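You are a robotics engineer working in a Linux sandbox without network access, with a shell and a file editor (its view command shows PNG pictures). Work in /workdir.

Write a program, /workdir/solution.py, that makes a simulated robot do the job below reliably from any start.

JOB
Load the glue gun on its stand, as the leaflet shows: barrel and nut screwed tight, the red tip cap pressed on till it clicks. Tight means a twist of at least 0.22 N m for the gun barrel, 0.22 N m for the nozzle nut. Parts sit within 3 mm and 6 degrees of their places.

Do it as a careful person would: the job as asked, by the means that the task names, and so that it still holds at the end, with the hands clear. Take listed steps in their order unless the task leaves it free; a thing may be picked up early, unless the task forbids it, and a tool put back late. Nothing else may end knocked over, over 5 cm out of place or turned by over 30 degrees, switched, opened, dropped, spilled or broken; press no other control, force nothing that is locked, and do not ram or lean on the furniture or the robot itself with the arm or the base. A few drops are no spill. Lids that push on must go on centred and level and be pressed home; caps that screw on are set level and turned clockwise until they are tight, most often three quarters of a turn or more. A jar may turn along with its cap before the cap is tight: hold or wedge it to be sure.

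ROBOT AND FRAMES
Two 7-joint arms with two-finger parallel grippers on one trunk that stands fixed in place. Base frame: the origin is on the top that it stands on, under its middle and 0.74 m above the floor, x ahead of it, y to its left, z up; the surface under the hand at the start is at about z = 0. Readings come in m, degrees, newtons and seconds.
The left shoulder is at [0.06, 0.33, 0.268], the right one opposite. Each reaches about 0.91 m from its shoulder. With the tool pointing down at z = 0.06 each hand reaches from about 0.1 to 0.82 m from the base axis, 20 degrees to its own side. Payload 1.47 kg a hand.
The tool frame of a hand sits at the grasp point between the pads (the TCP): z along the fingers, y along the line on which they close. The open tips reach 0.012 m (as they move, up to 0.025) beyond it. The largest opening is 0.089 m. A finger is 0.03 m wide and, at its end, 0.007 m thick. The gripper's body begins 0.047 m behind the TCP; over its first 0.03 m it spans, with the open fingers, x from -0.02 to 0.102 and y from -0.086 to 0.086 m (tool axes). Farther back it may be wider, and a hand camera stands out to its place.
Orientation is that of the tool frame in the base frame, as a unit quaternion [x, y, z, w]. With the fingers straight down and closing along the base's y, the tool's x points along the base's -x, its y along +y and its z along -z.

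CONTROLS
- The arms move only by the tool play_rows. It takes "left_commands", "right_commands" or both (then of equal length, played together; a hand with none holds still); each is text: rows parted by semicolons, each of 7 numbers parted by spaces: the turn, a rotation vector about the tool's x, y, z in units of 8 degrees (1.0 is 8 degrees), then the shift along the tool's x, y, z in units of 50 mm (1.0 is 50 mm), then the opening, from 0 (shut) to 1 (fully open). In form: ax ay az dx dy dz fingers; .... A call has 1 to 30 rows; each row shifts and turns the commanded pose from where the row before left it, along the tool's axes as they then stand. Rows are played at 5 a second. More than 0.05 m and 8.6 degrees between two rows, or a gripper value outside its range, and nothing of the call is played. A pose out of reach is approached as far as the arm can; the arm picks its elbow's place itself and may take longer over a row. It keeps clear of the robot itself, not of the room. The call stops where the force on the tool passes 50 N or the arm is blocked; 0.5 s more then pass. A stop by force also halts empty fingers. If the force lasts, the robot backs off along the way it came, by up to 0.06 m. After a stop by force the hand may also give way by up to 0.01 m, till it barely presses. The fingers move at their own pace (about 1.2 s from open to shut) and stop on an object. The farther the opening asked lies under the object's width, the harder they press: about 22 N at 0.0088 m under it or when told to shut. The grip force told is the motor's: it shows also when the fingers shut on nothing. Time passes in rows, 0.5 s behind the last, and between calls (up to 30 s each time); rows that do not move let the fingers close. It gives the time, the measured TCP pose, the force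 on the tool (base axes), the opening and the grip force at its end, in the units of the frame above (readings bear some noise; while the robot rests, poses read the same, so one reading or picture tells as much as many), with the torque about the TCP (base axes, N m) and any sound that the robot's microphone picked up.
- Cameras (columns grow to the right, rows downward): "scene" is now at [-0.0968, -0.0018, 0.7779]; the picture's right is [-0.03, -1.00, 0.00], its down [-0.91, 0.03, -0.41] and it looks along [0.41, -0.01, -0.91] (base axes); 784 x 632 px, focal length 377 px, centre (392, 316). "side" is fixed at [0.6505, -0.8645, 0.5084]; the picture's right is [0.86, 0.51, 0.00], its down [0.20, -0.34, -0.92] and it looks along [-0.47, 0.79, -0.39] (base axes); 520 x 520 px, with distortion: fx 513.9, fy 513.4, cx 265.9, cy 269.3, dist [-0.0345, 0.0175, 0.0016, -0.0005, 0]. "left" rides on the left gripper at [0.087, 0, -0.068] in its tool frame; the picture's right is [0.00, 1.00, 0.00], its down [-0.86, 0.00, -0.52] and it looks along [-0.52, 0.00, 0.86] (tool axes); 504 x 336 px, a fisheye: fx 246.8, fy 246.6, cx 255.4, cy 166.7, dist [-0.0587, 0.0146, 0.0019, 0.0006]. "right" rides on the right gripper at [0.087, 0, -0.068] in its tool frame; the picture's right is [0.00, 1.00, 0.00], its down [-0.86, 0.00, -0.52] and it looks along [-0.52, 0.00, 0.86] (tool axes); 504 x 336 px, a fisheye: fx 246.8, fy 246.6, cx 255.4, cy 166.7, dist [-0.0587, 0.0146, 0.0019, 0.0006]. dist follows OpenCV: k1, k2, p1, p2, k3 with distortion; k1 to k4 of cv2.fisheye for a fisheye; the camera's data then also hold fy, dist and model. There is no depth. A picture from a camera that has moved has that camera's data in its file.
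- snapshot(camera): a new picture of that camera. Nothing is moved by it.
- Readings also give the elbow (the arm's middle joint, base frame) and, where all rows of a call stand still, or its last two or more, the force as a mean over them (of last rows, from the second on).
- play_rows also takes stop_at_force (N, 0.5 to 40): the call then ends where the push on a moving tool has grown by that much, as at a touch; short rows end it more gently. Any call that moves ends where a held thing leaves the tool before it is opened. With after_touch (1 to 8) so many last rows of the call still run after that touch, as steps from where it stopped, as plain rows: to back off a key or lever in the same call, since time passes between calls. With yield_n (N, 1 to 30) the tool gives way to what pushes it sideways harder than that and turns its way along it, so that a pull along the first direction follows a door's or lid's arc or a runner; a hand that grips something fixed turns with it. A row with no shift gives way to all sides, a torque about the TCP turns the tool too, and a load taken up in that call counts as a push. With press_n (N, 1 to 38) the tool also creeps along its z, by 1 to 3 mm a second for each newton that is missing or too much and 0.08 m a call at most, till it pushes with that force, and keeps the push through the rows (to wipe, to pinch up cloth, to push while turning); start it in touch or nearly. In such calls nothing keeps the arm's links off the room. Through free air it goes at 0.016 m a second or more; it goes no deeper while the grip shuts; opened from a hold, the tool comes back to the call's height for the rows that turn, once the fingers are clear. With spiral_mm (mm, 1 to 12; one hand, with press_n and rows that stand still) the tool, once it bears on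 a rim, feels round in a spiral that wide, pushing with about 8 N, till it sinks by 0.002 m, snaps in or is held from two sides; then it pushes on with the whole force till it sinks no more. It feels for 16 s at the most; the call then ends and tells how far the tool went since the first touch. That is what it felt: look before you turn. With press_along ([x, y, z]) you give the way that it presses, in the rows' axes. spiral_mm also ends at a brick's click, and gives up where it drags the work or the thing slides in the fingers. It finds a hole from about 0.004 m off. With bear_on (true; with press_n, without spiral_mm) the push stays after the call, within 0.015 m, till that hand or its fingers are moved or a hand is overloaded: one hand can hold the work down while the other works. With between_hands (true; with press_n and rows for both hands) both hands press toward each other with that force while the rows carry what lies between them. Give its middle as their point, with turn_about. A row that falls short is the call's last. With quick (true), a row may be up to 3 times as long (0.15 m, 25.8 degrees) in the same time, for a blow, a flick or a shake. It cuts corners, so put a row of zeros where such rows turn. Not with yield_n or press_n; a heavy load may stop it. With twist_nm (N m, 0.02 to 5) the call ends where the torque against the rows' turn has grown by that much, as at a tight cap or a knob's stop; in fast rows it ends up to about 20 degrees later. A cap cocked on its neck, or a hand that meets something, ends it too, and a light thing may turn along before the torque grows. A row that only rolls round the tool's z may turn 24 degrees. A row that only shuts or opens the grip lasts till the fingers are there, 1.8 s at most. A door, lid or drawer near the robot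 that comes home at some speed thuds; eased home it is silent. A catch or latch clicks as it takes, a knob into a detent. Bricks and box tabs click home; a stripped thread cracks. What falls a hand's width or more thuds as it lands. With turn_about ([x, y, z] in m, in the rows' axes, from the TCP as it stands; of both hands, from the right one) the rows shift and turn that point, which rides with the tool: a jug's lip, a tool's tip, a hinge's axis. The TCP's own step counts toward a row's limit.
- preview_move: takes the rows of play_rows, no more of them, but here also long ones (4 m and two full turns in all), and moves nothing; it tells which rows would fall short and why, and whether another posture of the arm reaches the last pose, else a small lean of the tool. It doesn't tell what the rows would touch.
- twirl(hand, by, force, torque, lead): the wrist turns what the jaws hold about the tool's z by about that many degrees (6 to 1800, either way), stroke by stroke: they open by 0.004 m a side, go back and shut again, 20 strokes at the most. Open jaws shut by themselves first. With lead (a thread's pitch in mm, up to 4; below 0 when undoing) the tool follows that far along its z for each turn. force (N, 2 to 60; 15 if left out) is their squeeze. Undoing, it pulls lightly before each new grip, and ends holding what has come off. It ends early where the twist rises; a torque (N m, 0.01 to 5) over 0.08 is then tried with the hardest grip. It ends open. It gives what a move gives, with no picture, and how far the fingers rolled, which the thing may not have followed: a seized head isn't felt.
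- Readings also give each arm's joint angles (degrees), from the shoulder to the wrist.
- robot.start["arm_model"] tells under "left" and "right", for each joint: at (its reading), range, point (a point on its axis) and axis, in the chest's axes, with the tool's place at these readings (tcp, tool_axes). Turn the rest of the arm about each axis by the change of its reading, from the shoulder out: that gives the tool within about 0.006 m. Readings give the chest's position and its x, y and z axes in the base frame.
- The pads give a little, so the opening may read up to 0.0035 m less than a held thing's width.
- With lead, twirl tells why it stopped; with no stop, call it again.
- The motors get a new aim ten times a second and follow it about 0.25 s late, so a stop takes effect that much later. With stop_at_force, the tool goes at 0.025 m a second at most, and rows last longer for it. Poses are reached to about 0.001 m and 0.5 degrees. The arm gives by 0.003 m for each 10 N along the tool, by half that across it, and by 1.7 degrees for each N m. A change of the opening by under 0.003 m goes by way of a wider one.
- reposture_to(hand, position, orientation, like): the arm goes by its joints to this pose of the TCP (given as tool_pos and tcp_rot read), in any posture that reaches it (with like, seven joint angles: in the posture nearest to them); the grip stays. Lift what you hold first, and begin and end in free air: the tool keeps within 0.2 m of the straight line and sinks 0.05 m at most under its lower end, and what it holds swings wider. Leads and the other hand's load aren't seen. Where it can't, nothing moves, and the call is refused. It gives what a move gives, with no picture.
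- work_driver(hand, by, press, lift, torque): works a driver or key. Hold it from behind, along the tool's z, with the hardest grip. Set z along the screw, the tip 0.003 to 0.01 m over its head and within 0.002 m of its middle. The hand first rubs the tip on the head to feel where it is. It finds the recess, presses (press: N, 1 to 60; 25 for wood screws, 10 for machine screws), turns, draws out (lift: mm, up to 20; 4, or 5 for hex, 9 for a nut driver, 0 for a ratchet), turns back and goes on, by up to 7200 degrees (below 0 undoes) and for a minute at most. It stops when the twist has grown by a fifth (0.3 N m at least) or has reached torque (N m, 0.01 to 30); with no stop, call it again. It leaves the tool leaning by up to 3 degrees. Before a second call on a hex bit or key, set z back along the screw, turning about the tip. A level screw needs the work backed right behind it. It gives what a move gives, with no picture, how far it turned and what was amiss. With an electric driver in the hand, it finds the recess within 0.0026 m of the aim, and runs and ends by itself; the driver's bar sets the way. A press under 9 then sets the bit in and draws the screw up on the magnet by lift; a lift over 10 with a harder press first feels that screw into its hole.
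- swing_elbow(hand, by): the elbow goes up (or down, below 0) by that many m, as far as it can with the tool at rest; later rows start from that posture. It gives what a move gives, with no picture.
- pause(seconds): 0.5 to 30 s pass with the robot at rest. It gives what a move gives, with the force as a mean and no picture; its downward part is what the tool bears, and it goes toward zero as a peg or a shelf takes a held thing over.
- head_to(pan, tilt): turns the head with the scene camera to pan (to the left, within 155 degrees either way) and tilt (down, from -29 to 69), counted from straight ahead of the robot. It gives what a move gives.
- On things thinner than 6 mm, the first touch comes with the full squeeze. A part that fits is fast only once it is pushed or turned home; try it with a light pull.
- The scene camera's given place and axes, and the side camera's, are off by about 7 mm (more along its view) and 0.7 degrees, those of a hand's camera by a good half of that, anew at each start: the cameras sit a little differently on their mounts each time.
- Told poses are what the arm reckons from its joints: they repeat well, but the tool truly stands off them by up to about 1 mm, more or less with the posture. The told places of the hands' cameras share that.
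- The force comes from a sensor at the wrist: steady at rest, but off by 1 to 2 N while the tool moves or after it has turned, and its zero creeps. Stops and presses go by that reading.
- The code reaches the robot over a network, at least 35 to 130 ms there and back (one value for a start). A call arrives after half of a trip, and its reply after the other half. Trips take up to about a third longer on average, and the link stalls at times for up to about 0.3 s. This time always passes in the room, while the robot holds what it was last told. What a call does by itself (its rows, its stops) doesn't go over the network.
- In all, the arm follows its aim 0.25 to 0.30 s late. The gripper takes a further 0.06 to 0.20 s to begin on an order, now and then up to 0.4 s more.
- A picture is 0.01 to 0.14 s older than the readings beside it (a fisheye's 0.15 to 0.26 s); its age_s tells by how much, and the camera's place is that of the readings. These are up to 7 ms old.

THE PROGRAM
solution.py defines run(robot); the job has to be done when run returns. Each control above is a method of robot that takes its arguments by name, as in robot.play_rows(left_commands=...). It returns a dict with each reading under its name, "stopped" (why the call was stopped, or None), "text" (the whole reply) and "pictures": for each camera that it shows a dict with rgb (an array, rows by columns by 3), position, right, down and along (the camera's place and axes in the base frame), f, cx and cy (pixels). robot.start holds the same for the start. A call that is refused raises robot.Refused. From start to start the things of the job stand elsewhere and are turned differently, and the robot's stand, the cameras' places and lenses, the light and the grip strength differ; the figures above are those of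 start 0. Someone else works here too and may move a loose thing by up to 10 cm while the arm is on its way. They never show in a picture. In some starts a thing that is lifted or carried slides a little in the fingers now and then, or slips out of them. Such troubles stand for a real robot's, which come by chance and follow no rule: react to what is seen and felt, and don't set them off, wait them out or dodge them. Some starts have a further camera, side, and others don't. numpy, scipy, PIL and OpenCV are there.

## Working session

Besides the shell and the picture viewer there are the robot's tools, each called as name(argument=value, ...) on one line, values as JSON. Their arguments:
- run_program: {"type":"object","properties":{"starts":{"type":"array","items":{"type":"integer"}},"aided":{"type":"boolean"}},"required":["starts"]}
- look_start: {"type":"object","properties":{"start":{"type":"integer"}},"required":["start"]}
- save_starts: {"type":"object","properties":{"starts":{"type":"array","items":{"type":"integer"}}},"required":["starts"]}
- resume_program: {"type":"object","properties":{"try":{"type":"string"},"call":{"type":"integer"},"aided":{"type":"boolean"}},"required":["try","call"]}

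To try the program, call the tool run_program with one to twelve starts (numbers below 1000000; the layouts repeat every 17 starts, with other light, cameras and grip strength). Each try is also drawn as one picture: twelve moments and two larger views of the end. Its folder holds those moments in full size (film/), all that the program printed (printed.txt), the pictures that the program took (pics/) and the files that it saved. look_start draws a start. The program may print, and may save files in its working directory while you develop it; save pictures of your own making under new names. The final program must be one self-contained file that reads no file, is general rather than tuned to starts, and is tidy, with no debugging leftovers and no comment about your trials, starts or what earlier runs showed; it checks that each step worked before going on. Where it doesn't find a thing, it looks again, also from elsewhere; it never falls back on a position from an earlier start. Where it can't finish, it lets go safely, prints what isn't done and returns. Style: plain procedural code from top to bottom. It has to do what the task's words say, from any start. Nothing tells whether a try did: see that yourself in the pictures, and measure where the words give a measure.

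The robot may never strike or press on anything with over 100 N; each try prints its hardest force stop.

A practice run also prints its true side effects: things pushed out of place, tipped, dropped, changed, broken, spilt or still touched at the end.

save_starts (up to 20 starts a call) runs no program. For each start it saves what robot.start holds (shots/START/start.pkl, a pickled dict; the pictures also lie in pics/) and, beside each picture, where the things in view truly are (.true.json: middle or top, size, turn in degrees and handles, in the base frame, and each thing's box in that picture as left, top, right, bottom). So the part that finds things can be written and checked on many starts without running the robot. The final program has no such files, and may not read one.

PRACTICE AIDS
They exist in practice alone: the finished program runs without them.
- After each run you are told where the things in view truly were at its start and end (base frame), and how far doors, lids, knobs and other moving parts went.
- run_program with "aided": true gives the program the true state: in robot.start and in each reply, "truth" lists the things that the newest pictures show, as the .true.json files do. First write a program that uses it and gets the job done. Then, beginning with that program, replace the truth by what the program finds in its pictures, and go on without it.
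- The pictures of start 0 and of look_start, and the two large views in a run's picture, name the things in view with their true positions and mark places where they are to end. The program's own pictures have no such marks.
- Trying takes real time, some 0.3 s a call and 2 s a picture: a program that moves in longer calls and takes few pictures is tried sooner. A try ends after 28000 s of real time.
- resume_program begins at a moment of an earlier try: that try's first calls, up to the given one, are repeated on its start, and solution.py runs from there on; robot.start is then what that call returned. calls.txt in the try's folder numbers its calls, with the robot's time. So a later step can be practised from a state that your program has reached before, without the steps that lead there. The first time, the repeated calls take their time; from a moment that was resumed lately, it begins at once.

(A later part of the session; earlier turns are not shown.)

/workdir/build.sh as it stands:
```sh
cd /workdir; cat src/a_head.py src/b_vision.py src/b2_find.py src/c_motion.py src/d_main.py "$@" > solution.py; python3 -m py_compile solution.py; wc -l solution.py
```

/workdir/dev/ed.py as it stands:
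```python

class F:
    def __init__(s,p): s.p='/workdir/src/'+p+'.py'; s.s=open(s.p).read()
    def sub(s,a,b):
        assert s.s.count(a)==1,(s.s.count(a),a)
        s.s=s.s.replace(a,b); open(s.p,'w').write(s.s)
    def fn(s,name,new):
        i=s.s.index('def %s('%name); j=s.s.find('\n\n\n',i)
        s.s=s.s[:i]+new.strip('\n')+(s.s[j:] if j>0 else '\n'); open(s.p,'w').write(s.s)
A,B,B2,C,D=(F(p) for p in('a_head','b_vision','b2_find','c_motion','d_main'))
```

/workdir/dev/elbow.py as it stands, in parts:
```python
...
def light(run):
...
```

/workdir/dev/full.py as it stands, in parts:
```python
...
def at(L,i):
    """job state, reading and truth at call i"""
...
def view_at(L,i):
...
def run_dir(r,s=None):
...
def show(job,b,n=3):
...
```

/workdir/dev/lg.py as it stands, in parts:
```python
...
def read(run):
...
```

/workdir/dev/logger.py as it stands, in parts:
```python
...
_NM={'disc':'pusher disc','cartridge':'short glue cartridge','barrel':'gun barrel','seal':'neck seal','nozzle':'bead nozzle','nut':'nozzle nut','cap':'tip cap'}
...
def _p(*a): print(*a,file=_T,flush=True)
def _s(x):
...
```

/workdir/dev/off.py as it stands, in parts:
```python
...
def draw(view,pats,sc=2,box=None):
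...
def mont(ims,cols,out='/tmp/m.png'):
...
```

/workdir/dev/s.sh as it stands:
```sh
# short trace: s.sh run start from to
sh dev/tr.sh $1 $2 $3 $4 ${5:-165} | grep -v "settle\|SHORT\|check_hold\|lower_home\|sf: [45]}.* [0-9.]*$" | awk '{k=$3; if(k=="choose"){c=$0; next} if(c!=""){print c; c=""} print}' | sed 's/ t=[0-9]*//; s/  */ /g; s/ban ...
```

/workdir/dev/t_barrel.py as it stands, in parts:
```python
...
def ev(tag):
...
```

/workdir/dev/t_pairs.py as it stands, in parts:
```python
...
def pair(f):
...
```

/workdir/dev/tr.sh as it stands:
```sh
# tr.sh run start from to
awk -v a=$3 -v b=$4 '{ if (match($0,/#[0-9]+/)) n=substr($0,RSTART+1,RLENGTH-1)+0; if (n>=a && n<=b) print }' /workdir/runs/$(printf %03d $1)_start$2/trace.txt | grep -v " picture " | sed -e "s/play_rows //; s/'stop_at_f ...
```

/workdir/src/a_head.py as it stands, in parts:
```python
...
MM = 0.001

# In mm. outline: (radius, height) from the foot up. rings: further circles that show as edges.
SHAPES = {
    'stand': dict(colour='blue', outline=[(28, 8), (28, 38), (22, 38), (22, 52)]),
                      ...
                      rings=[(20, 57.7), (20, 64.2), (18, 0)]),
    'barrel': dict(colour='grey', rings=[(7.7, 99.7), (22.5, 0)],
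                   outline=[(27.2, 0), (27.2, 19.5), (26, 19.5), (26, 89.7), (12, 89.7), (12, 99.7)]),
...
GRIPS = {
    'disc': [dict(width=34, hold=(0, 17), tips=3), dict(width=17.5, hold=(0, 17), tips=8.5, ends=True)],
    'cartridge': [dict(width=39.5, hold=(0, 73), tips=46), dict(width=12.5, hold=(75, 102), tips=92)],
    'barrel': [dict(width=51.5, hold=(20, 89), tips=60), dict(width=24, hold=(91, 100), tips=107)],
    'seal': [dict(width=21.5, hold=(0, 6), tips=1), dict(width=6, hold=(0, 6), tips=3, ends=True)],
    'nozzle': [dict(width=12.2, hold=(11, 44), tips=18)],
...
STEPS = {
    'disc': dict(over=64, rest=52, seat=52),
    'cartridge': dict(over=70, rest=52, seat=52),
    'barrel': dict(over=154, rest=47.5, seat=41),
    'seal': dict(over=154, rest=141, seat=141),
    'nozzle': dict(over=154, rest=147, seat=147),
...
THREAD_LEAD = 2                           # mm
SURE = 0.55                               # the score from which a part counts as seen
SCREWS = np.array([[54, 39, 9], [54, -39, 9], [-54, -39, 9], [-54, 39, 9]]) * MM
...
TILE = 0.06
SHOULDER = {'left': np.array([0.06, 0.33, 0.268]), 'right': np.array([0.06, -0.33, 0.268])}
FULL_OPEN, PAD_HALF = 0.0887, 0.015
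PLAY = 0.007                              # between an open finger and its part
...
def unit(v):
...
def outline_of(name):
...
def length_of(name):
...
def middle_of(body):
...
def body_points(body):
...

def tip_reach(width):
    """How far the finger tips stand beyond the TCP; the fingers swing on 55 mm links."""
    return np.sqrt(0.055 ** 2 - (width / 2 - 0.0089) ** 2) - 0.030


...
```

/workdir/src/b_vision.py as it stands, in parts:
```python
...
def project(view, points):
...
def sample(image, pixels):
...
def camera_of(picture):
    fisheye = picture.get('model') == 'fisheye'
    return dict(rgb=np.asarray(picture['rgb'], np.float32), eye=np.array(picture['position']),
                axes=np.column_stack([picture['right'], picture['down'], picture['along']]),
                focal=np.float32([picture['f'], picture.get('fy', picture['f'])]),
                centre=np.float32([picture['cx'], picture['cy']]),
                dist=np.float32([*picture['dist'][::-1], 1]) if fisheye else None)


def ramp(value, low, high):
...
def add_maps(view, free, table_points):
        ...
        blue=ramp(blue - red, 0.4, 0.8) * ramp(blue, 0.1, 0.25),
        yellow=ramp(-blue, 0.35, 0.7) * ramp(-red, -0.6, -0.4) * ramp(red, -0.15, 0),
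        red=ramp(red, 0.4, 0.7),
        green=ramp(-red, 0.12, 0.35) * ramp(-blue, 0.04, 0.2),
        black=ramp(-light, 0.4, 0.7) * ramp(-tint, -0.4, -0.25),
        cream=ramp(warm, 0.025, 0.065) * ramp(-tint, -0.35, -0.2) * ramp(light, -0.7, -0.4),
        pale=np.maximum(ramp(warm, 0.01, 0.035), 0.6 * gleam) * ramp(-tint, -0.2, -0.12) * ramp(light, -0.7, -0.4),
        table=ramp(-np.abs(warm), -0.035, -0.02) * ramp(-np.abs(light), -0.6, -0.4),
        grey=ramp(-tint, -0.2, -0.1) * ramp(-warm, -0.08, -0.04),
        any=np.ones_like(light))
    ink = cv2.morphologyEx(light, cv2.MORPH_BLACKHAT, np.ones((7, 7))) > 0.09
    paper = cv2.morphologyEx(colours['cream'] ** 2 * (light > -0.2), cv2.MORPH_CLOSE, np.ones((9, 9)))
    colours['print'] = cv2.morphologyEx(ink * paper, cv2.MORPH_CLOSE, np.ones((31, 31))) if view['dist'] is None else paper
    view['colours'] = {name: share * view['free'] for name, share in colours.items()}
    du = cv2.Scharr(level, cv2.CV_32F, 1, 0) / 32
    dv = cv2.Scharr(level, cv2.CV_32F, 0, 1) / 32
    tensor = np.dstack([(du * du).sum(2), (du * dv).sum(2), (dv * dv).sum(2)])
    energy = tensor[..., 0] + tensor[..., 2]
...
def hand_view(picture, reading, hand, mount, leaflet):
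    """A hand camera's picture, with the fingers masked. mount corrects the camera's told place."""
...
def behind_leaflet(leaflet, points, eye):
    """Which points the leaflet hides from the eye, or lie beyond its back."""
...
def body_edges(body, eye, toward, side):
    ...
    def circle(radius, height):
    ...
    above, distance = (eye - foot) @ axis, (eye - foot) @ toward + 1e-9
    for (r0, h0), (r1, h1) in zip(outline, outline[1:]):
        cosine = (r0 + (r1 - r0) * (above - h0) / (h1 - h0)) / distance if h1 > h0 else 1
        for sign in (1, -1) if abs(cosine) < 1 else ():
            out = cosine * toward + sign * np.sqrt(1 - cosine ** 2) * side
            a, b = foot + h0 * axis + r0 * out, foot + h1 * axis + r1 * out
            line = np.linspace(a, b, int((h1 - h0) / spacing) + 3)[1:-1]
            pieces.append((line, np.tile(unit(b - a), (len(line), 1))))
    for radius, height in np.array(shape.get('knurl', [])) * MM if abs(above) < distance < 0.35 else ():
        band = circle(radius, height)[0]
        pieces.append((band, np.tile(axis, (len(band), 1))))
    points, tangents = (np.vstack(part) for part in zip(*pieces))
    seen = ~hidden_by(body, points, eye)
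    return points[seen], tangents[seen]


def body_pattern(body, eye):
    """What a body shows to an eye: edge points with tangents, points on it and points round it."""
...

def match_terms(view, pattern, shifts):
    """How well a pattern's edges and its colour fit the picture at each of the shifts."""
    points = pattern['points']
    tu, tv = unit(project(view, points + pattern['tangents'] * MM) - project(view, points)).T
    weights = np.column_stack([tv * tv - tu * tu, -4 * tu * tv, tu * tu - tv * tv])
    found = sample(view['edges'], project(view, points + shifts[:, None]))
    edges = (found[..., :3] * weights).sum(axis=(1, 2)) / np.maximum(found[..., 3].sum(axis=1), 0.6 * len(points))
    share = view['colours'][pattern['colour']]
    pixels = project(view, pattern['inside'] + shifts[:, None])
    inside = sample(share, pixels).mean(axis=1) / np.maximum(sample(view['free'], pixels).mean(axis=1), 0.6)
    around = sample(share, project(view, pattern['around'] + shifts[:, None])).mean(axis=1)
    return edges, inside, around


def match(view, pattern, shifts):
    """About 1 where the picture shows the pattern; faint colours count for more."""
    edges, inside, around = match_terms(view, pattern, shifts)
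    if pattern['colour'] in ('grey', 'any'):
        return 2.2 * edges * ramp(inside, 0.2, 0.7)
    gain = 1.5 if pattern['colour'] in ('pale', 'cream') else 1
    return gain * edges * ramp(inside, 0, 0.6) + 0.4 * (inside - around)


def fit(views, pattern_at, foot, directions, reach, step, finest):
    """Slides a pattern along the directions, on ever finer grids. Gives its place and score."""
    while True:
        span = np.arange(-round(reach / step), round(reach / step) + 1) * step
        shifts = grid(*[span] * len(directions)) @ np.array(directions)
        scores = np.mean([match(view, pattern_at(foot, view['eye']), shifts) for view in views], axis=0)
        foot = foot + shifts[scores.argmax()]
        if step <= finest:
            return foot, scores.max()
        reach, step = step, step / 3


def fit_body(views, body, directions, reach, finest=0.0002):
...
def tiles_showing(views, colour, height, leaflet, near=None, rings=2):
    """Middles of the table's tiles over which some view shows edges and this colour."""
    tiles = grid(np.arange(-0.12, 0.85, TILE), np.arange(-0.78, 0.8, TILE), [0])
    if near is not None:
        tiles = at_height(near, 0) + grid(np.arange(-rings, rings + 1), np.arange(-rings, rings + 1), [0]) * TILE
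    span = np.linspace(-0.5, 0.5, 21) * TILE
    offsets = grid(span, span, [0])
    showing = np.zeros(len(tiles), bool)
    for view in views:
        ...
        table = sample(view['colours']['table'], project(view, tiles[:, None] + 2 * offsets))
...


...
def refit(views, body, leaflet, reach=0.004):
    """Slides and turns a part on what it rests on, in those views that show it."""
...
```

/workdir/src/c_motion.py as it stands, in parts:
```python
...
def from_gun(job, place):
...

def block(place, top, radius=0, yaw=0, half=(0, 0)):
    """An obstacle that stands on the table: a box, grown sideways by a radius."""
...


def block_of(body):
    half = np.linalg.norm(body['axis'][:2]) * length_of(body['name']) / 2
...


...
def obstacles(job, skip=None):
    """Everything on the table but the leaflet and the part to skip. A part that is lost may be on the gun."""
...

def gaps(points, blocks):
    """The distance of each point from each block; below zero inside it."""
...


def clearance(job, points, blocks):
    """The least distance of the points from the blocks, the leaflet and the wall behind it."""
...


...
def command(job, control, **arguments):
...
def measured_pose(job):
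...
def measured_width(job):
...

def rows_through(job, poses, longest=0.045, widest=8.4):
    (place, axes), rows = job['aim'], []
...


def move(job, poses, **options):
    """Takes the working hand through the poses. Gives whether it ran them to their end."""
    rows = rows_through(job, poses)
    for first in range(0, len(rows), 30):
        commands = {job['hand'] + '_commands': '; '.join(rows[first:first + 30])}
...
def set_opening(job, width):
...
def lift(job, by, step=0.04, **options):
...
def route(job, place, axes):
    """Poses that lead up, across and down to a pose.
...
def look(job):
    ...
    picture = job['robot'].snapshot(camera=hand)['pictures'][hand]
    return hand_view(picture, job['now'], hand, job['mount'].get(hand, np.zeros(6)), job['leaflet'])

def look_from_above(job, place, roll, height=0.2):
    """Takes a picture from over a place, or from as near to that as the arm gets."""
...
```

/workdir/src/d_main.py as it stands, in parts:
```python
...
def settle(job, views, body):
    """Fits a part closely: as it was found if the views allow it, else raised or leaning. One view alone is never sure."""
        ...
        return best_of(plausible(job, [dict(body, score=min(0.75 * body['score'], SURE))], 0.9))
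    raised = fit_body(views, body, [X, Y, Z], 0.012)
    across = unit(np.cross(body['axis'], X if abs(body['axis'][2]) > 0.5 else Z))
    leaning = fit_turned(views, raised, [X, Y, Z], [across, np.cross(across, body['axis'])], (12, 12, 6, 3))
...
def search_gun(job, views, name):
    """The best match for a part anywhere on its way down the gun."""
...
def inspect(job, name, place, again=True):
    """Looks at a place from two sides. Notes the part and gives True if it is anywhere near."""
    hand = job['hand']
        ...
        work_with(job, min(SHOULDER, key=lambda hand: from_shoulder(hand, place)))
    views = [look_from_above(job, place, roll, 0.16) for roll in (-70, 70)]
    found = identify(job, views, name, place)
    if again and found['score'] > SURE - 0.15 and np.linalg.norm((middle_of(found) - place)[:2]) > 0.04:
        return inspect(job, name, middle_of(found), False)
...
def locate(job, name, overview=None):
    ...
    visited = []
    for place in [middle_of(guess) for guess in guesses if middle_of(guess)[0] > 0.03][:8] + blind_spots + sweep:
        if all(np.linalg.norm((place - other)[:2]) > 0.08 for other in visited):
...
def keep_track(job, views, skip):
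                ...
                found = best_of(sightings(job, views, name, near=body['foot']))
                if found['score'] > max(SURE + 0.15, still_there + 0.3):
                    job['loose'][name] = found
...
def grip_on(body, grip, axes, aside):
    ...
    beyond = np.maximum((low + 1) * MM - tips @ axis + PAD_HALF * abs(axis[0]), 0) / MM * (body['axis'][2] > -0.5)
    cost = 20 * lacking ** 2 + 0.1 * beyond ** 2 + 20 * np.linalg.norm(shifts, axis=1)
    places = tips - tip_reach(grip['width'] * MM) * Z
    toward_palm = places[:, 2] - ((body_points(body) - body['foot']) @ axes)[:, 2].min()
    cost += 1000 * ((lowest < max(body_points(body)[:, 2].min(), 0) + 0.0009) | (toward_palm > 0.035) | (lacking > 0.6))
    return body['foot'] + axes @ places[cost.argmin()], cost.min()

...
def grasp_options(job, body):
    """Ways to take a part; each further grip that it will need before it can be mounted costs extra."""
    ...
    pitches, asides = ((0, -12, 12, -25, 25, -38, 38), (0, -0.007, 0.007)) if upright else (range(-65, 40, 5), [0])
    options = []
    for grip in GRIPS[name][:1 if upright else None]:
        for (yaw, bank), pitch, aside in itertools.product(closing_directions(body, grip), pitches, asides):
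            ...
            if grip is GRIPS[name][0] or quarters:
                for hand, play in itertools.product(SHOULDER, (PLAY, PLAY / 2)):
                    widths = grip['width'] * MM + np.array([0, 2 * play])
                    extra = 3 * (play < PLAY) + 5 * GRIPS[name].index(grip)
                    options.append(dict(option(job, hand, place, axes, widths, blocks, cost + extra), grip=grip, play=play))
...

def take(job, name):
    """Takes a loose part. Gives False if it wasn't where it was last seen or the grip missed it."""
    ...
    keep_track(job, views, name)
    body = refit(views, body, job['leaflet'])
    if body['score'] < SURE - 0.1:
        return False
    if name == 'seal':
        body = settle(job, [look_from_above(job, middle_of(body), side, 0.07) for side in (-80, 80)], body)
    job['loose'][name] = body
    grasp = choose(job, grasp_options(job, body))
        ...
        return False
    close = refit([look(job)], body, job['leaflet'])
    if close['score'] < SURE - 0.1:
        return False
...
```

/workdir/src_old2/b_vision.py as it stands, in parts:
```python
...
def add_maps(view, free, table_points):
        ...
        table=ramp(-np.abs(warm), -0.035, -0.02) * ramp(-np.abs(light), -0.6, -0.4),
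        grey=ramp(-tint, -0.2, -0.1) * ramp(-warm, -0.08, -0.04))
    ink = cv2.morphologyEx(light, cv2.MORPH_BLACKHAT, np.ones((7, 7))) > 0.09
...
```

```bash
cd /workdir; export OMP_NUM_THREADS=1; cat > /tmp/e.py <<'E'
exec(open('dev/ed.py').read())
A.sub("rings=[(7.7, 99.7), (22.5, 0)],","rings=[(7.7, 99.7), (22.5, 0)], knurl=(3, 8, 12, 17),")
A.sub("rings: further circles that show as edges.","rings: further circles that show as edges.\n# knurl: heights at which ribs run along it. dip: by how many degrees it points down when it lies.")
B.sub("""    for radius, height in np.array(shape.get('knurl', [])) * MM if abs(above) < distance < 0.35 else ():
        band = circle(radius, height)[0]
""","""    for height in shape.get('knurl', ()) if abs(above) < distance < 0.35 else ():
        band = circle(outline[0, 0], height * MM)[0]
""")
B.fn('match_terms','''
def match(view, pattern, shifts):
    """How well a pattern's edges and colour fit the picture at each of the shifts; about 1 where they do.

    Faint colours count for more. Grey is the table's colour too, so there it takes light and shade.
    """
    points, colour = pattern['points'], pattern['colour']
    tu, tv = unit(project(view, points + pattern['tangents'] * MM) - project(view, points)).T
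    weights = np.column_stack([tv * tv - tu * tu, -4 * tu * tv, tu * tu - tv * tv])
    found = sample(view['edges'], project(view, points + shifts[:, None]))
    edges = (found[..., :3] * weights).sum(axis=(1, 2)) / np.maximum(found[..., 3].sum(axis=1), 0.6 * len(points))
    if colour == 'any':
        return 2.2 * edges
    pixels = project(view, pattern['inside'] + shifts[:, None])
    inside = sample(view['colours'][colour], pixels).mean(axis=1) / np.maximum(sample(view['free'], pixels).mean(axis=1), 0.6)
    if colour == 'grey':
        return 2.2 * edges * ramp(inside, 0.2, 0.7) * ramp(sample(view['light'], pixels).std(axis=1), 0.04, 0.11)
    around = sample(view['colours'][colour], project(view, pattern['around'] + shifts[:, None])).mean(axis=1)
    return (1.5 if colour in ('pale', 'cream') else 1) * edges * ramp(inside, 0, 0.6) + 0.4 * (inside - around)
''')
i=B.s.rindex('def match('); j=B.s.index('def fit('); B.s=B.s[:i]+B.s[j:]
B.sub("""ramp(-warm, -0.08, -0.04),
        any=np.ones_like(light))""","""ramp(-warm, -0.08, -0.04))""")
D.sub("""    raised = fit_body(views, body, [X, Y, Z], 0.012)
""","""    body = fit_body(views, body, [X, Y], 0.002)
    raised = fit_body(views, body, [X, Y, Z], 0.012)
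""")
D.sub("""    options = []
    for grip in GRIPS""","""    plays, options = (PLAY, PLAY / 2) if upright else (2.4 * PLAY, PLAY, PLAY / 2), []
    for grip in GRIPS""")
D.sub("itertools.product(SHOULDER, (PLAY, PLAY / 2))","itertools.product(SHOULDER, plays)")
D.sub("extra = 3 * (play < PLAY) +","extra = 3 * plays.index(play) +")
E
python3 /tmp/e.py; python3 - <<'E'
__name__='x'
exec(open('/workdir/dev/t_barrel.py').read()); ev('now')
exec(open('/workdir/dev/t_pairs.py').read())
d,job,views=pair('dev/pairs/cap_012.28_333.pkl'); b=search_gun(job,views,'cap'); print(_s(b),[_s(v['tcp']) for v in views],[sample(v['free'],project(v,body_points(b))[None]).mean() for v in views],[behind_leaflet(job['leaflet'],body_points(b),v['eye']).mean() for v in views])
E
python3 dev/t_pairs.py dev/pairs/barrel_020.18_{172,184,241,301,323,346}.pkl dev/pairs/barrel_012.18_1{27,31}.pkl dev/pairs/barrel_020.4_* | sed 's/  */ /g'
```

```text
now hand lying n15 bad 4 med 1.3 sc 0.46/0.67 | hand up n49 bad 0 med 0.8 sc 0.82/0.98 | head lying n1 bad 0 med 4.7 sc 0.76/0.76 | head up n14 bad 1 med 2.7 sc 0.43/0.59
{cap [280.0 -113.7 206.1] score:0.8541} ['[280.4 -114.9 191.6]', '[280.3 -114.7 191.8]'] [np.float32(0.5), np.float32(0.5)] [np.float64(0.0), np.float64(0.0)]
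hint barrel_020.18_172 far 6 err 8 dtilt 1 score 0.54 true [ 591. -606. 27.] 91 cpu 39
hint barrel_020.18_184 far 154 err 9 dtilt 1 score 0.43 true [ 591. -606. 27.] 91 cpu 42
none barrel_020.18_241 far 630 err 9000 dtilt 0 score 0.00 true [ 591. -606. 27.] 91 cpu 51
none barrel_020.18_301 far 183 err 33 dtilt 1 score 0.45 true [ 591. -606. 27.] 91 cpu 50
FALSE barrel_020.18_323 far 19 err 7 dtilt 1 score 0.59 true [ 591. -606. 27.] 91 cpu 41
hint barrel_020.18_346 far 150 err 13 dtilt 1 score 0.45 true [ 591. -606. 27.] 91 cpu 40
ok barrel_012.18_127 far 60 err 2 dtilt 1 score 0.66 true [ 388. -133. 27.] 91 cpu 68
ok barrel_012.18_131 far 1 err 1 dtilt 1 score 0.74 true [ 388. -133. 27.] 91 cpu 67
ok barrel_020.4_195 far 0 err 1 dtilt 0 score 0.75 true [ 310. -167. 58.] 0 cpu 61
hint barrel_020.4_202 far 157 err 1 dtilt 0 score 0.55 true [ 310. -167. 58.] 0 cpu 57
none barrel_020.4_212 far 409 err 495 dtilt 90 score 0.15 true [ 310. -167. 58.] 0 cpu 37
none barrel_020.4_220 far 248 err 115 dtilt 90 score 0.44 true [ 310. -167. 58.] 0 cpu 47
none barrel_020.4_229 far 258 err 113 dtilt 90 score 0.29 true [ 310. -167. 58.] 0 cpu 43
```

```bash
cd /workdir; export OMP_NUM_THREADS=1; grep "^none" /tmp/pairs1.txt | awk '$10>0.38{printf "%s %s(%s) ", $2,$10,$6}'; echo; grep "^ok" /tmp/pairs1.txt | awk '$10<0.75{printf "%s %s ", $2,$10}'; cat > /tmp/e.py <<'E'
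exec(open('dev/ed.py').read())
D.sub("""    views = [look_from_above(job, place, roll, 0.16) for roll in (-70, 70)]
""","""    over_all = STEPS[name]['over'] * MM + length_of(name) + 0.03 if from_gun(job, place) < 0.05 else 0
    views = [look_from_above(job, place, roll, max(over_all, 0.16)) for roll in (-70, 70)]
""")
A.sub("SURE = 0.55                               # the score from which a part counts as seen","SURE, LIKELY = 0.5, 0.4                   # scores from which a part counts as seen, or as still there")
D.sub("found['score'] > SURE - 0.15 and","found['score'] > LIKELY and")
D.sub("body['score'] < SURE - 0.1:","body['score'] < LIKELY:")
D.sub("close['score'] < SURE - 0.1:","close['score'] < LIKELY:")
D.sub("max(SURE + 0.15, still_there + 0.3)","max(SURE + 0.2, still_there + 0.3)")
E
python3 /tmp/e.py; grep -n "SURE" src/*.py | cut -c1-150; cat > dev/drops.py <<'E'


_bring=bring_to_gun
_dropped=[]
_DROP=globals().get('_DROP',list(STEPS))
def bring_to_gun(job):
    name=job['held']['name']
    if _dropped.count(name)>=_DROP.count(name): return _bring(job)
    _dropped.append(name)
    rng=np.random.default_rng(int(abs(job['mount']['left'][0])*1e7)+len(_dropped))
    global travel
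    _travel=travel
    def t(job,place,axes):
        rows=rows_through(job,route(job,place,axes)); k=rng.integers(len(rows)//4,len(rows)); w=min(measured_width(job)+0.02,FULL_OPEN)/FULL_OPEN
        rows=rows[:k]+[r.rsplit(' ',1)[0]+' %f'%w for r in rows[k:k+3]]+['0 0 0 0 0 0 %f'%w]
        for i in range(0,len(rows),30): command(job,'play_rows',**{job['hand']+'_commands':'; '.join(rows[i:i+30])})
        job['aim']=measured_pose(job); job['opening']=w*FULL_OPEN; lift(job,0.09); set_opening(job,0); lift(job,0)
        _p('DROPPED',name,k,[(q['centre'],q['tilt']) for q in job['now'].get('truth',[]) if q['name']==_NM[name]])
        return False
    travel=t
    try: return _bring(job)
    finally: travel=_travel
E
sh build.sh dev/logger.py dev/drops.py
```

```text
barrel_020.18_161 0.49(545) barrel_020.18_178 0.43(189) barrel_020.18_192 0.54(636) barrel_020.18_390 0.49(633) barrel_020.18_409 0.45(464) barrel_020.4_220 0.55(116) cartridge_012.19_167 0.42(634) nozzle_012.31_034 0.42(186) 
barrel_012.18_127 0.59 barrel_012.18_131 0.71 seal_012.28_156 0.63 src/a_head.py:58:SURE, LIKELY = 0.5, 0.4                   # scores from which a part counts as seen, or as still there
src/d_main.py:14:        if leaflet['score'] > 0.4 and min(stand['score'], rack['score']) > SURE:
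src/d_main.py:52:        if best['score'] > SURE:
src/d_main.py:75:        return best_of(plausible(job, [dict(body, score=min(0.75 * body['score'], SURE))], 0.9))
src/d_main.py:116:    if found['score'] > SURE:
src/d_main.py:119:    return found['score'] > SURE
src/d_main.py:147:            if still_there < SURE:
src/d_main.py:149:                if found['score'] > max(SURE + 0.2, still_there + 0.3):
1420 solution.py
```

run_program(starts=[5,9,10,11], aided=true)

```text
start 5: the program ran to its end; ended at 1312 s after 524 calls; force stops 0; side effects: none; picture: runs/021_start5/film.png
truly, at the start (base frame, m): pusher disc middle [0.115, -0.077, 0.009], turned -72.0 degrees; short glue cartridge middle [0.215, -0.038, 0.051], turned -23.0 degrees; neck seal middle [0.398, -0.252, 0.027], turned -90.0 degrees; bead nozzle middle [0.471, -0.244, 0.034], turned 50.0 degrees; gun barrel middle [0.384, 0.207, 0.05], turned -63.0 degrees; nozzle nut middle [0.452, -0.009, 0.015], turned 13.0 degrees; tip cap middle [0.264, -0.401, 0.01], turned 144.0 degrees; leaflet middle [0.613, -0.089, 0.133], turned -93.0 degrees
truly, at the end (base frame, m): pusher disc middle [0.318, -0.08, 0.061], turned -136.0 degrees; short glue cartridge middle [0.319, -0.08, 0.103], turned -144.0 degrees; neck seal middle [0.318, -0.081, 0.144], turned 92.0 degrees; bead nozzle middle [0.476, -0.141, 0.008], turned 92.0 degrees; gun barrel middle [0.318, -0.08, 0.091], turned -95.0 degrees; nozzle nut middle [0.452, -0.009, 0.015], turned 13.0 degrees; tip cap middle [0.264, -0.401, 0.01], turned 144.0 degrees
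Stopped: the nozzle won't go on. Not done: nozzle, nut, cap.

start 9: the program ran to its end; ended at 309 s after 163 calls; force stops 0; side effects: none; picture: runs/021_start9/film.png
truly, at the start (base frame, m): pusher disc middle [0.419, -0.078, 0.009], turned -8.0 degrees; short glue cartridge middle [0.198, 0.029, 0.051], turned 78.0 degrees; neck seal middle [0.499, -0.219, 0.015], turned -66.0 degrees; bead nozzle middle [0.491, -0.283, 0.034], turned -80.0 degrees; gun barrel middle [0.327, -0.009, 0.05], turned 6.0 degrees; nozzle nut middle [0.41, -0.234, 0.015], turned -96.0 degrees; tip cap middle [0.217, -0.045, 0.01], turned 180.0 degrees; leaflet middle [0.502, 0.102, 0.133], turned -47.0 degrees
truly, at the end (base frame, m): pusher disc middle [0.364, 0.015, 0.017], turned 41.0 degrees; short glue cartridge middle [0.198, 0.029, 0.051], turned 78.0 degrees; neck seal middle [0.499, -0.219, 0.015], turned -66.0 degrees; bead nozzle middle [0.491, -0.283, 0.034], turned -80.0 degrees; gun barrel middle [0.327, -0.009, 0.05], turned 6.0 degrees; nozzle nut middle [0.41, -0.234, 0.015], turned -96.0 degrees; tip cap middle [0.217, -0.045, 0.01], turned 180.0 degrees
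Stopped: the disc won't go on. Not done: disc, cartridge, barrel, seal, nozzle, nut, cap.

start 10: the program ran to its end; ended at 449 s after 187 calls; force stops 0; side effects: none; picture: runs/021_start10/film.png
truly, at the start (base frame, m): pusher disc middle [0.134, -0.03, 0.009], turned -20.0 degrees; short glue cartridge middle [0.219, 0.049, 0.051], turned -73.0 degrees; neck seal middle [0.46, -0.18, 0.027], turned -45.0 degrees; bead nozzle middle [0.24, -0.248, 0.034], turned -43.0 degrees; gun barrel middle [0.358, 0.01, 0.05], turned 91.0 degrees; nozzle nut middle [0.599, -0.29, 0.015], turned -115.0 degrees; tip cap middle [0.389, -0.139, 0.01], turned -16.0 degrees; leaflet middle [0.51, 0.092, 0.133], turned -42.0 degrees
truly, at the end (base frame, m): pusher disc middle [0.282, -0.115, 0.061], turned -102.0 degrees; short glue cartridge middle [0.282, -0.115, 0.103], turned -148.0 degrees; neck seal middle [0.318, -0.132, 0.011], turned 17.0 degrees; bead nozzle middle [0.24, -0.248, 0.034], turned -43.0 degrees; gun barrel middle [0.281, -0.115, 0.091], turned 31.0 degrees; nozzle nut middle [0.599, -0.29, 0.015], turned -115.0 degrees; tip cap middle [0.389, -0.139, 0.01], turned -16.0 degrees
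Stopped: neither hand gets there. Not done: seal, nozzle, nut, cap.

start 11: the program ran to its end; ended at 1246 s after 361 calls; force stops 0; side effects: none; picture: runs/021_start11/film.png
truly, at the start (base frame, m): pusher disc middle [0.408, -0.109, 0.009], turned -109.0 degrees; short glue cartridge middle [0.345, 0.044, 0.051], turned 19.0 degrees; neck seal middle [0.482, -0.211, 0.015], turned -48.0 degrees; bead nozzle middle [0.523, -0.117, 0.034], turned -135.0 degrees; gun barrel middle [0.218, 0.045, 0.05], turned -89.0 degrees; nozzle nut middle [0.119, -0.011, 0.015], turned -174.0 degrees; tip cap middle [0.353, -0.27, 0.01], turned -149.0 degrees; leaflet middle [0.5, 0.104, 0.133], turned -45.0 degrees
truly, at the end (base frame, m): pusher disc middle [0.282, -0.115, 0.061], turned -152.0 degrees; short glue cartridge middle [0.282, -0.115, 0.103], turned 129.0 degrees; neck seal middle [0.482, -0.211, 0.015], turned -48.0 degrees; bead nozzle middle [0.523, -0.117, 0.034], turned -135.0 degrees; gun barrel middle [-0.137, -0.126, 0.027], turned -164.0 degrees; nozzle nut middle [0.115, -0.01, 0.015], turned -179.0 degrees; tip cap middle [0.353, -0.27, 0.01], turned -149.0 degrees
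Stopped: the barrel is nowhere to be seen. Not done: barrel, seal, nozzle, nut, cap.
```

```bash
cd /workdir; for s in 5 9 10 11; do echo == $s; grep  "DROPPED\|do_step\|left the tool" runs/021_start$s/trace.txt | cut -c1-60 | tr '\n' ';' | sed 's/  */ /g; s/-> None cpu [0-9]*//g; s/ t=[0-9]*//g; s/do_step//g'; echo; done; sh dev/s.sh 21 9 44 100 150 | cut -c1-150; echo; sh dev/s.sh 21 5 380 524 150 | grep -v "TOUCH\|put_down\|swing" | cut -c1-120 | tail -22
```

```text
== 5
 #51 play_rows {} [157.9 -77.3 155.2] F [0.0, 0.0, 0;DROPPED disc 10 [([0.17, -0.079, 0.009], 0)];#79  disc ;DROPPED cartridge 4 [([0.117, -0.114, 0.02], 90)]; #121 play_rows {} [132.8 -111.6 111.6] F [-0.2, -0;#196  cartridge ;DROPPED barrel 4 [([0.346, 0.066, 0.05], 0)];#245  barrel ; #261 play_rows {} [399.6 -253.0 60.9] F [0.2, 0.0,;DROPPED seal 6 [([0.362, -0.19, 0.003], 180)];#329  seal ;DROPPED nozzle 12 [([0.475, -0.141, 0.008], 98)];
== 9
DROPPED disc 10 [([0.364, 0.015, 0.017], 90)];
== 10
DROPPED disc 3 [([0.164, -0.05, 0.009], 0)];#80  disc ;DROPPED cartridge 14 [([0.281, -0.115, 0.103], 0)];#117  cartridge ;DROPPED barrel 12 [([0.281, -0.115, 0.097], 0)];#157  barrel ;DROPPED seal 14 [([0.318, -0.132, 0.011], 0)];
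== 11
DROPPED disc 7 [([0.476, -0.052, 0.009], 0)]; #85 play_rows {} [376.2 -85.6 57.8] F [0.7, 0.8, 1;#116  disc ;DROPPED cartridge 9 [([0.364, -0.034, 0.02], 90)];#209  cartridge ;DROPPED barrel 10 [([-0.133, -0.126, 0.027], 91)];
#49 take disc -> True | held {disc [0 0 25] axis:[0 0 -1000] score:1.501}
#50 choose -> <right [281 -115 78] roll -0 pitch 0 cost 1 room 24 >
DROPPED disc 10 [([0.364, 0.015, 0.017], 90)]
#66 inspect disc [363 14 17] False -> True {disc [369 8 17] axis:[-675 737 0] score:0.9413}
#66 inspect disc [295 -111 205] -> True {disc [369 8 17] axis:[-675 737 0] score:0.9413}
#67 choose -> <right [370 20 36] roll 174 pitch -25 cost 71 room 1 w17 p16.8>
#70 take disc -> False | held
#77 inspect disc [363 14 17] -> True {disc [369 8 17] axis:[-675 737 0] score:0.9527}
#78 choose -> <right [370 21 36] roll 174 pitch -25 cost 71 room 1 w17 p16.8>
#81 take disc -> False | held
#88 inspect disc [363 14 17] -> True {disc [369 8 17] axis:[-694 719 0] score:0.9653}
#92 choose -> <left [370 21 36] roll -91 pitch -25 cost 66 room 0 w17 p16.8>
#95 take disc -> False | held

#396 inspect nozzle [474 -140 6] -> True {nozzle [442 -141 10] axis:[992 26 -121] score:1.043} cpu 31
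#401 choose -> <right [458 -141 30] roll -24 pitch -20 cost 34 room 28 w12 p16.8>
#408 take nozzle -> False | held
#414 inspect nozzle [475 -140 6] -> True {nozzle [441 -139 10] axis:[992 0 -121] score:1.053} cpu 29
#419 choose -> <right [459 -141 30] roll -24 pitch -20 cost 34 room 29 w12 p16.8>
#426 take nozzle -> False | held
#432 inspect nozzle [474 -139 6] -> True {nozzle [442 -140 10] axis:[992 26 -121] score:1.07} cpu 30
#437 choose -> <right [459 -141 30] roll -22 pitch -20 cost 34 room 30 w12 p16.8>
#444 take nozzle -> False | held
#450 inspect nozzle [475 -139 6] -> True {nozzle [441 -139 10] axis:[992 0 -121] score:1.049} cpu 28
#455 choose -> <right [459 -140 30] roll -25 pitch -20 cost 34 room 27 w12 p16.8>
#462 take nozzle -> False | held
#468 inspect nozzle [474 -139 6] -> True {nozzle [442 -140 10] axis:[992 26 -121] score:1.037} cpu 31
#473 choose -> <right [459 -141 30] roll -22 pitch -20 cost 34 room 30 w12 p16.8>
#480 take nozzle -> False | held
#486 inspect nozzle [475 -139 6] -> True {nozzle [442 -139 10] axis:[992 0 -121] score:1.048} cpu 30
#491 choose -> <right [459 -140 30] roll -24 pitch -20 cost 34 room 29 w12 p16.8>
#498 take nozzle -> False | held
#504 inspect nozzle [475 -139 6] -> True {nozzle [442 -139 10] axis:[992 0 -121] score:1.023} cpu 28
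#509 choose -> <right [459 -140 30] roll -24 pitch -20 cost 34 room 29 w12 p16.8>
#516 take nozzle -> False | held
#522 inspect nozzle [475 -139 6] -> True {nozzle [442 -140 10] axis:[992 0 -121] score:1.009} cpu 24
```

```bash
cd /workdir; export OMP_NUM_THREADS=1; sh dev/tr.sh 21 5 402 408 200; sh dev/s.sh 21 9 96 170 150 | grep -v inspect | cut -c1-100 | head -8; cat > /tmp/a.py <<'E'
exec(open('/workdir/dev/full.py').read())
L=read(run_dir(21,5))
for i in range(402,409):
    n,k,r=L[i]; print(i,n,r.get('right_tool_pos'),r.get('right_gripper_width'),r.get('right_wrist_force'),[(t['centre']) for t in r['truth'] if t['name']=='bead nozzle'])
ims=[draw(view_at(L,403),[body_pattern(L[403][2]['job']['loose']['nozzle'],view_at(L,403)['eye'])],1)]
L=read(run_dir(21,9))
for i in (66,70,95):
    v=view_at(L,i); b=L[70][2]['job']['loose']['disc']; ims.append(draw(v,[body_pattern(b,v['eye'])],1)); print(refit([v],b,L[i][2]['job']['leaflet'])['score'])
L=read(run_dir(21,10)); I=[i for i in range(len(L)) if L[i][0]=='snapshot']
ims+=[draw(view_at(L,i),[],1) for i in I[-2:]]
mont(ims,3)
E
python3 /tmp/a.py
```

```text
    #405 t=957 {sf: 5} [458.2 -139.7 29.7] F [0.1, -0.1, 0.1] w 0.0459 0.2
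#408 t=961 take  nozzle -> False | held
#102 choose -> <left [370 20 37] roll -93 pitch -20 cost 62 room 1 w17 p16.8>
#105 take disc -> False | held
#112 choose -> <left [370 20 37] roll -93 pitch -20 cost 59 room 2 w17 p16.8>
#115 take disc -> False | held
#122 choose -> <left [370 21 37] roll -93 pitch -20 cost 57 room 2 w17 p16.8>
#125 take disc -> False | held
#132 choose -> <left [370 20 37] roll -93 pitch -20 cost 60 room 2 w17 p16.8>
#135 take disc -> False | held
402 play_rows [0.4585, -0.1411, 0.06] 0.0459 [-0.2, -0.1, 0.1] [[0.475, -0.14, 0.008]]
403 snapshot None None None [[0.475, -0.14, 0.008]]
404 play_rows [0.4585, -0.1412, 0.06] 0.0459 [-0.3, -0.2, -0.2] [[0.475, -0.14, 0.008]]
405 play_rows [0.4582, -0.1397, 0.0297] 0.0459 [0.1, -0.1, 0.1] [[0.475, -0.14, 0.008]]
406 play_rows [0.4581, -0.1397, 0.0297] 0.0213 [0.0, 0.1, 0.1] [[0.475, -0.14, 0.008]]
407 play_rows [0.4581, -0.1397, 0.0296] 0.0357 [-0.1, 0.2, -0.1] [[0.475, -0.14, 0.008]]
408 play_rows [0.4583, -0.1398, 0.093] 0.0357 [-0.1, -0.1, -0.1] [[0.475, -0.14, 0.008]]
0.9603826651836738
0.15376973127740545
0.20072049841142806
```

View /tmp/m.png

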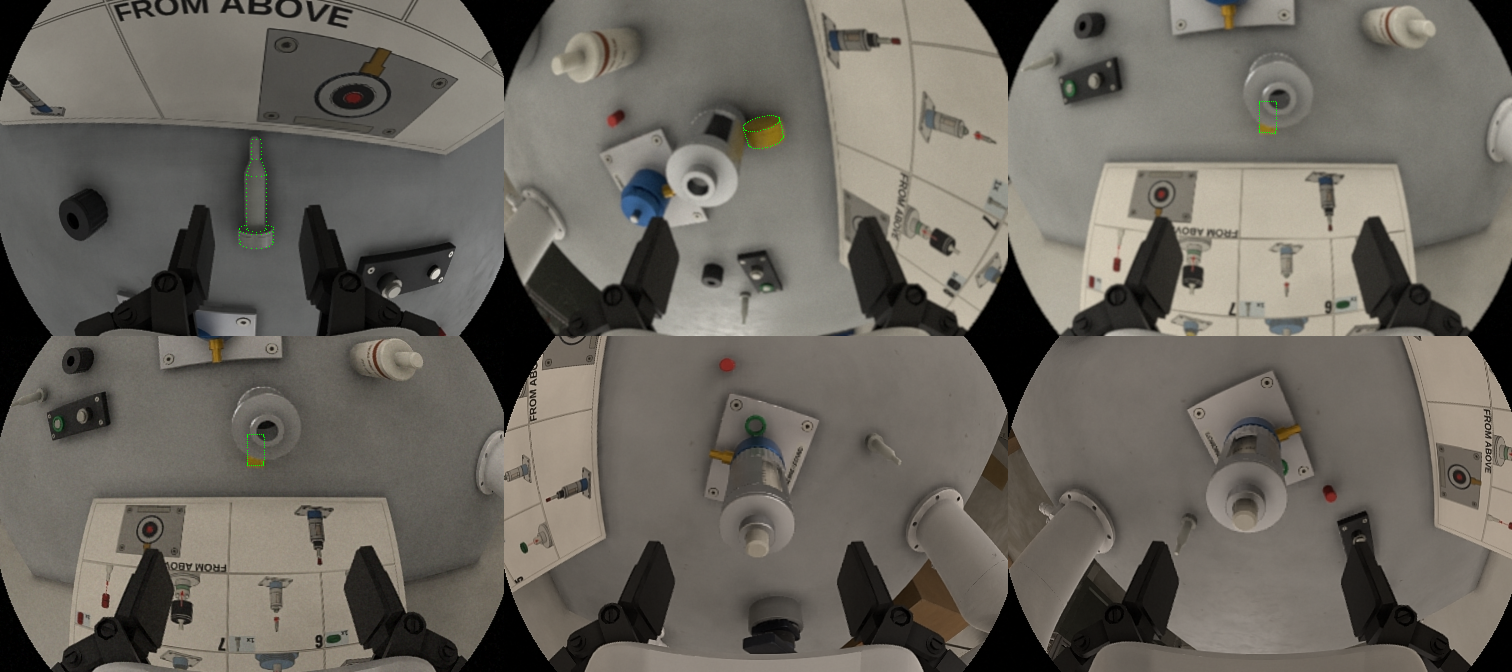

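```bash
cd /workdir; export OMP_NUM_THREADS=1; cat > /tmp/e.py <<'E'
exec(open('dev/ed.py').read())
# gaps and block belong to the geometry now
i=C.s.index('def block(place'); j=C.s.index('def block_of'); blk=C.s[i:j]; C.sub(blk,'')
i=C.s.index('def gaps('); j=C.s.index('def clearance'); gp=C.s[i:j]; C.sub(gp,'')
A.sub('def tip_reach(',blk+gp+'def tip_reach(')
B.sub("""                centre=np.float32([picture['cx'], picture['cy']]),
""","""                centre=np.float32([picture['cx'], picture['cy']]), blocks=np.zeros((0, 8)),
""")
B.fn('seeing','''
def share_seen(view, points, leaflet):
    """The share of the points that is in the picture and not behind the leaflet or some other thing."""
    blocks = view['blocks'][gaps(points.mean(axis=0)[None], view['blocks'])[0] > 0]
    sight = points + np.arange(0.01, 0.25, 0.01)[:, None, None] * unit(view['eye'] - points)
    screened = (gaps(sight.reshape(-1, 3), blocks) < 0).any(axis=1).reshape(-1, len(points)).any(axis=0)
    return np.mean(sample(view['free'], project(view, points)[None])[0] * ~screened * ~behind_leaflet(leaflet, points, view['eye']))


def seeing(views, points, leaflet, share=0.6):
    return [view for view in views if share_seen(view, points, leaflet) > share]
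''')
B.sub("np.arange(-0.12, 0.85, TILE)","np.arange(-0.24, 0.85, TILE)")
C.sub("""    return hand_view(picture, job['now'], hand, job['mount'].get(hand, np.zeros(6)), job['leaflet'])""",
"""    view = hand_view(picture, job['now'], hand, job['mount'].get(hand, np.zeros(6)), job['leaflet'])
    return dict(view, blocks=obstacles(job, job['step']))""")
C.sub("""    rows = rows_through(job, poses)
    for first""","""    rows = rows_through(job, poses, 0.025 if job['held'] else 0.045)
    for first""")
C.sub("def rows_through(job, poses, longest=0.045, widest=8.4):","def rows_through(job, poses, longest, widest=8.4):")
D.sub("for roll in (-70, 70)]","for roll in (-100, 0, 100)]")
D.sub("Looks at a place from two sides.","Looks at a place from three sides.")
D.sub("[middle_of(guess) for guess in guesses if middle_of(guess)[0] > 0.03][:8]","[middle_of(guess) for guess in guesses[:8]]")
D.sub("""    cost += 1000 * ((lowest < max(body_points(body)[:, 2].min(), 0) + 0.0009) | (toward_palm > 0.035) | (lacking > 0.6))
""","""    cost += 1000 * ((lowest < max(body_points(body)[:, 2].min(), 0) + 0.0009) | (toward_palm > 0.035) | (lacking > 0.85))
    for radius, height in outline_of(body['name']):
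        if 'ends' not in grip and 2 * radius > (grip['width'] + 4) * MM:
            flange = height * axis + np.outer(np.linspace(-0.9, 0.9, 7), radius * np.cross(axis, Y)) - tips[:, None]
            cost += 1000 * ((np.abs(flange[..., 0]) < PAD_HALF + 1.5 * MM) & (flange[..., 2] < 1.5 * MM)).any(axis=1)
""")
D.sub("cost = 20 * lacking ** 2 +","cost = 20 * lacking ** 2 + 100 * ramp(lacking, 0.6, 1) +")
D.sub("""def take(job, name):""","""def confirm(job, views, body):
    \"\"\"Fits a part anew; one that these views can't show is taken to be where it was.\"\"\"
    return refit(views, body, job['leaflet']) if seeing(views, body_points(body), job['leaflet'], 0.7) else body


def take(job, name):""")
D.sub("""    body = refit(views, body, job['leaflet'])
    if body['score'] < LIKELY:""","""    body = confirm(job, views, body)
    if body['score'] < LIKELY:""")
D.sub("close = refit([look(job)], body, job['leaflet'])","close = confirm(job, [look(job)], body)")
D.sub("""        body = settle(job, [look_from_above(job, middle_of(body), side, 0.07) for side in (-80, 80)], body)
""","""        settled = settle(job, [look_from_above(job, middle_of(body), side, 0.07) for side in (-80, 80)], body)
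        body = settled if settled['score'] > SURE else body
""")
E
python3 /tmp/e.py; cat > /tmp/a.py <<'E'
exec(open('/workdir/dev/elbow.py').read())
L=light(run_dir(21,10)); job,T=at(L,len(L)-3); job['hand']='right'; job['held']=None
b=job['loose']['seal']; show(job,b,4)
O=grasp_options(job,b)
for o in sorted(O,key=lambda o:-o['room'])[:3]: print(_s(o))
L=light(run_dir(21,5)); job,T=at(L,401); show(job,job['loose']['nozzle'],2)
E
python3 /tmp/a.py
```

```text
Traceback (most recent call last):
  File "/tmp/a.py", line 3, in <module>
    b=job['loose']['seal']; show(job,b,4)
      ~~~~~~~~~~~~^^^^^^^^
KeyError: 'seal'
```

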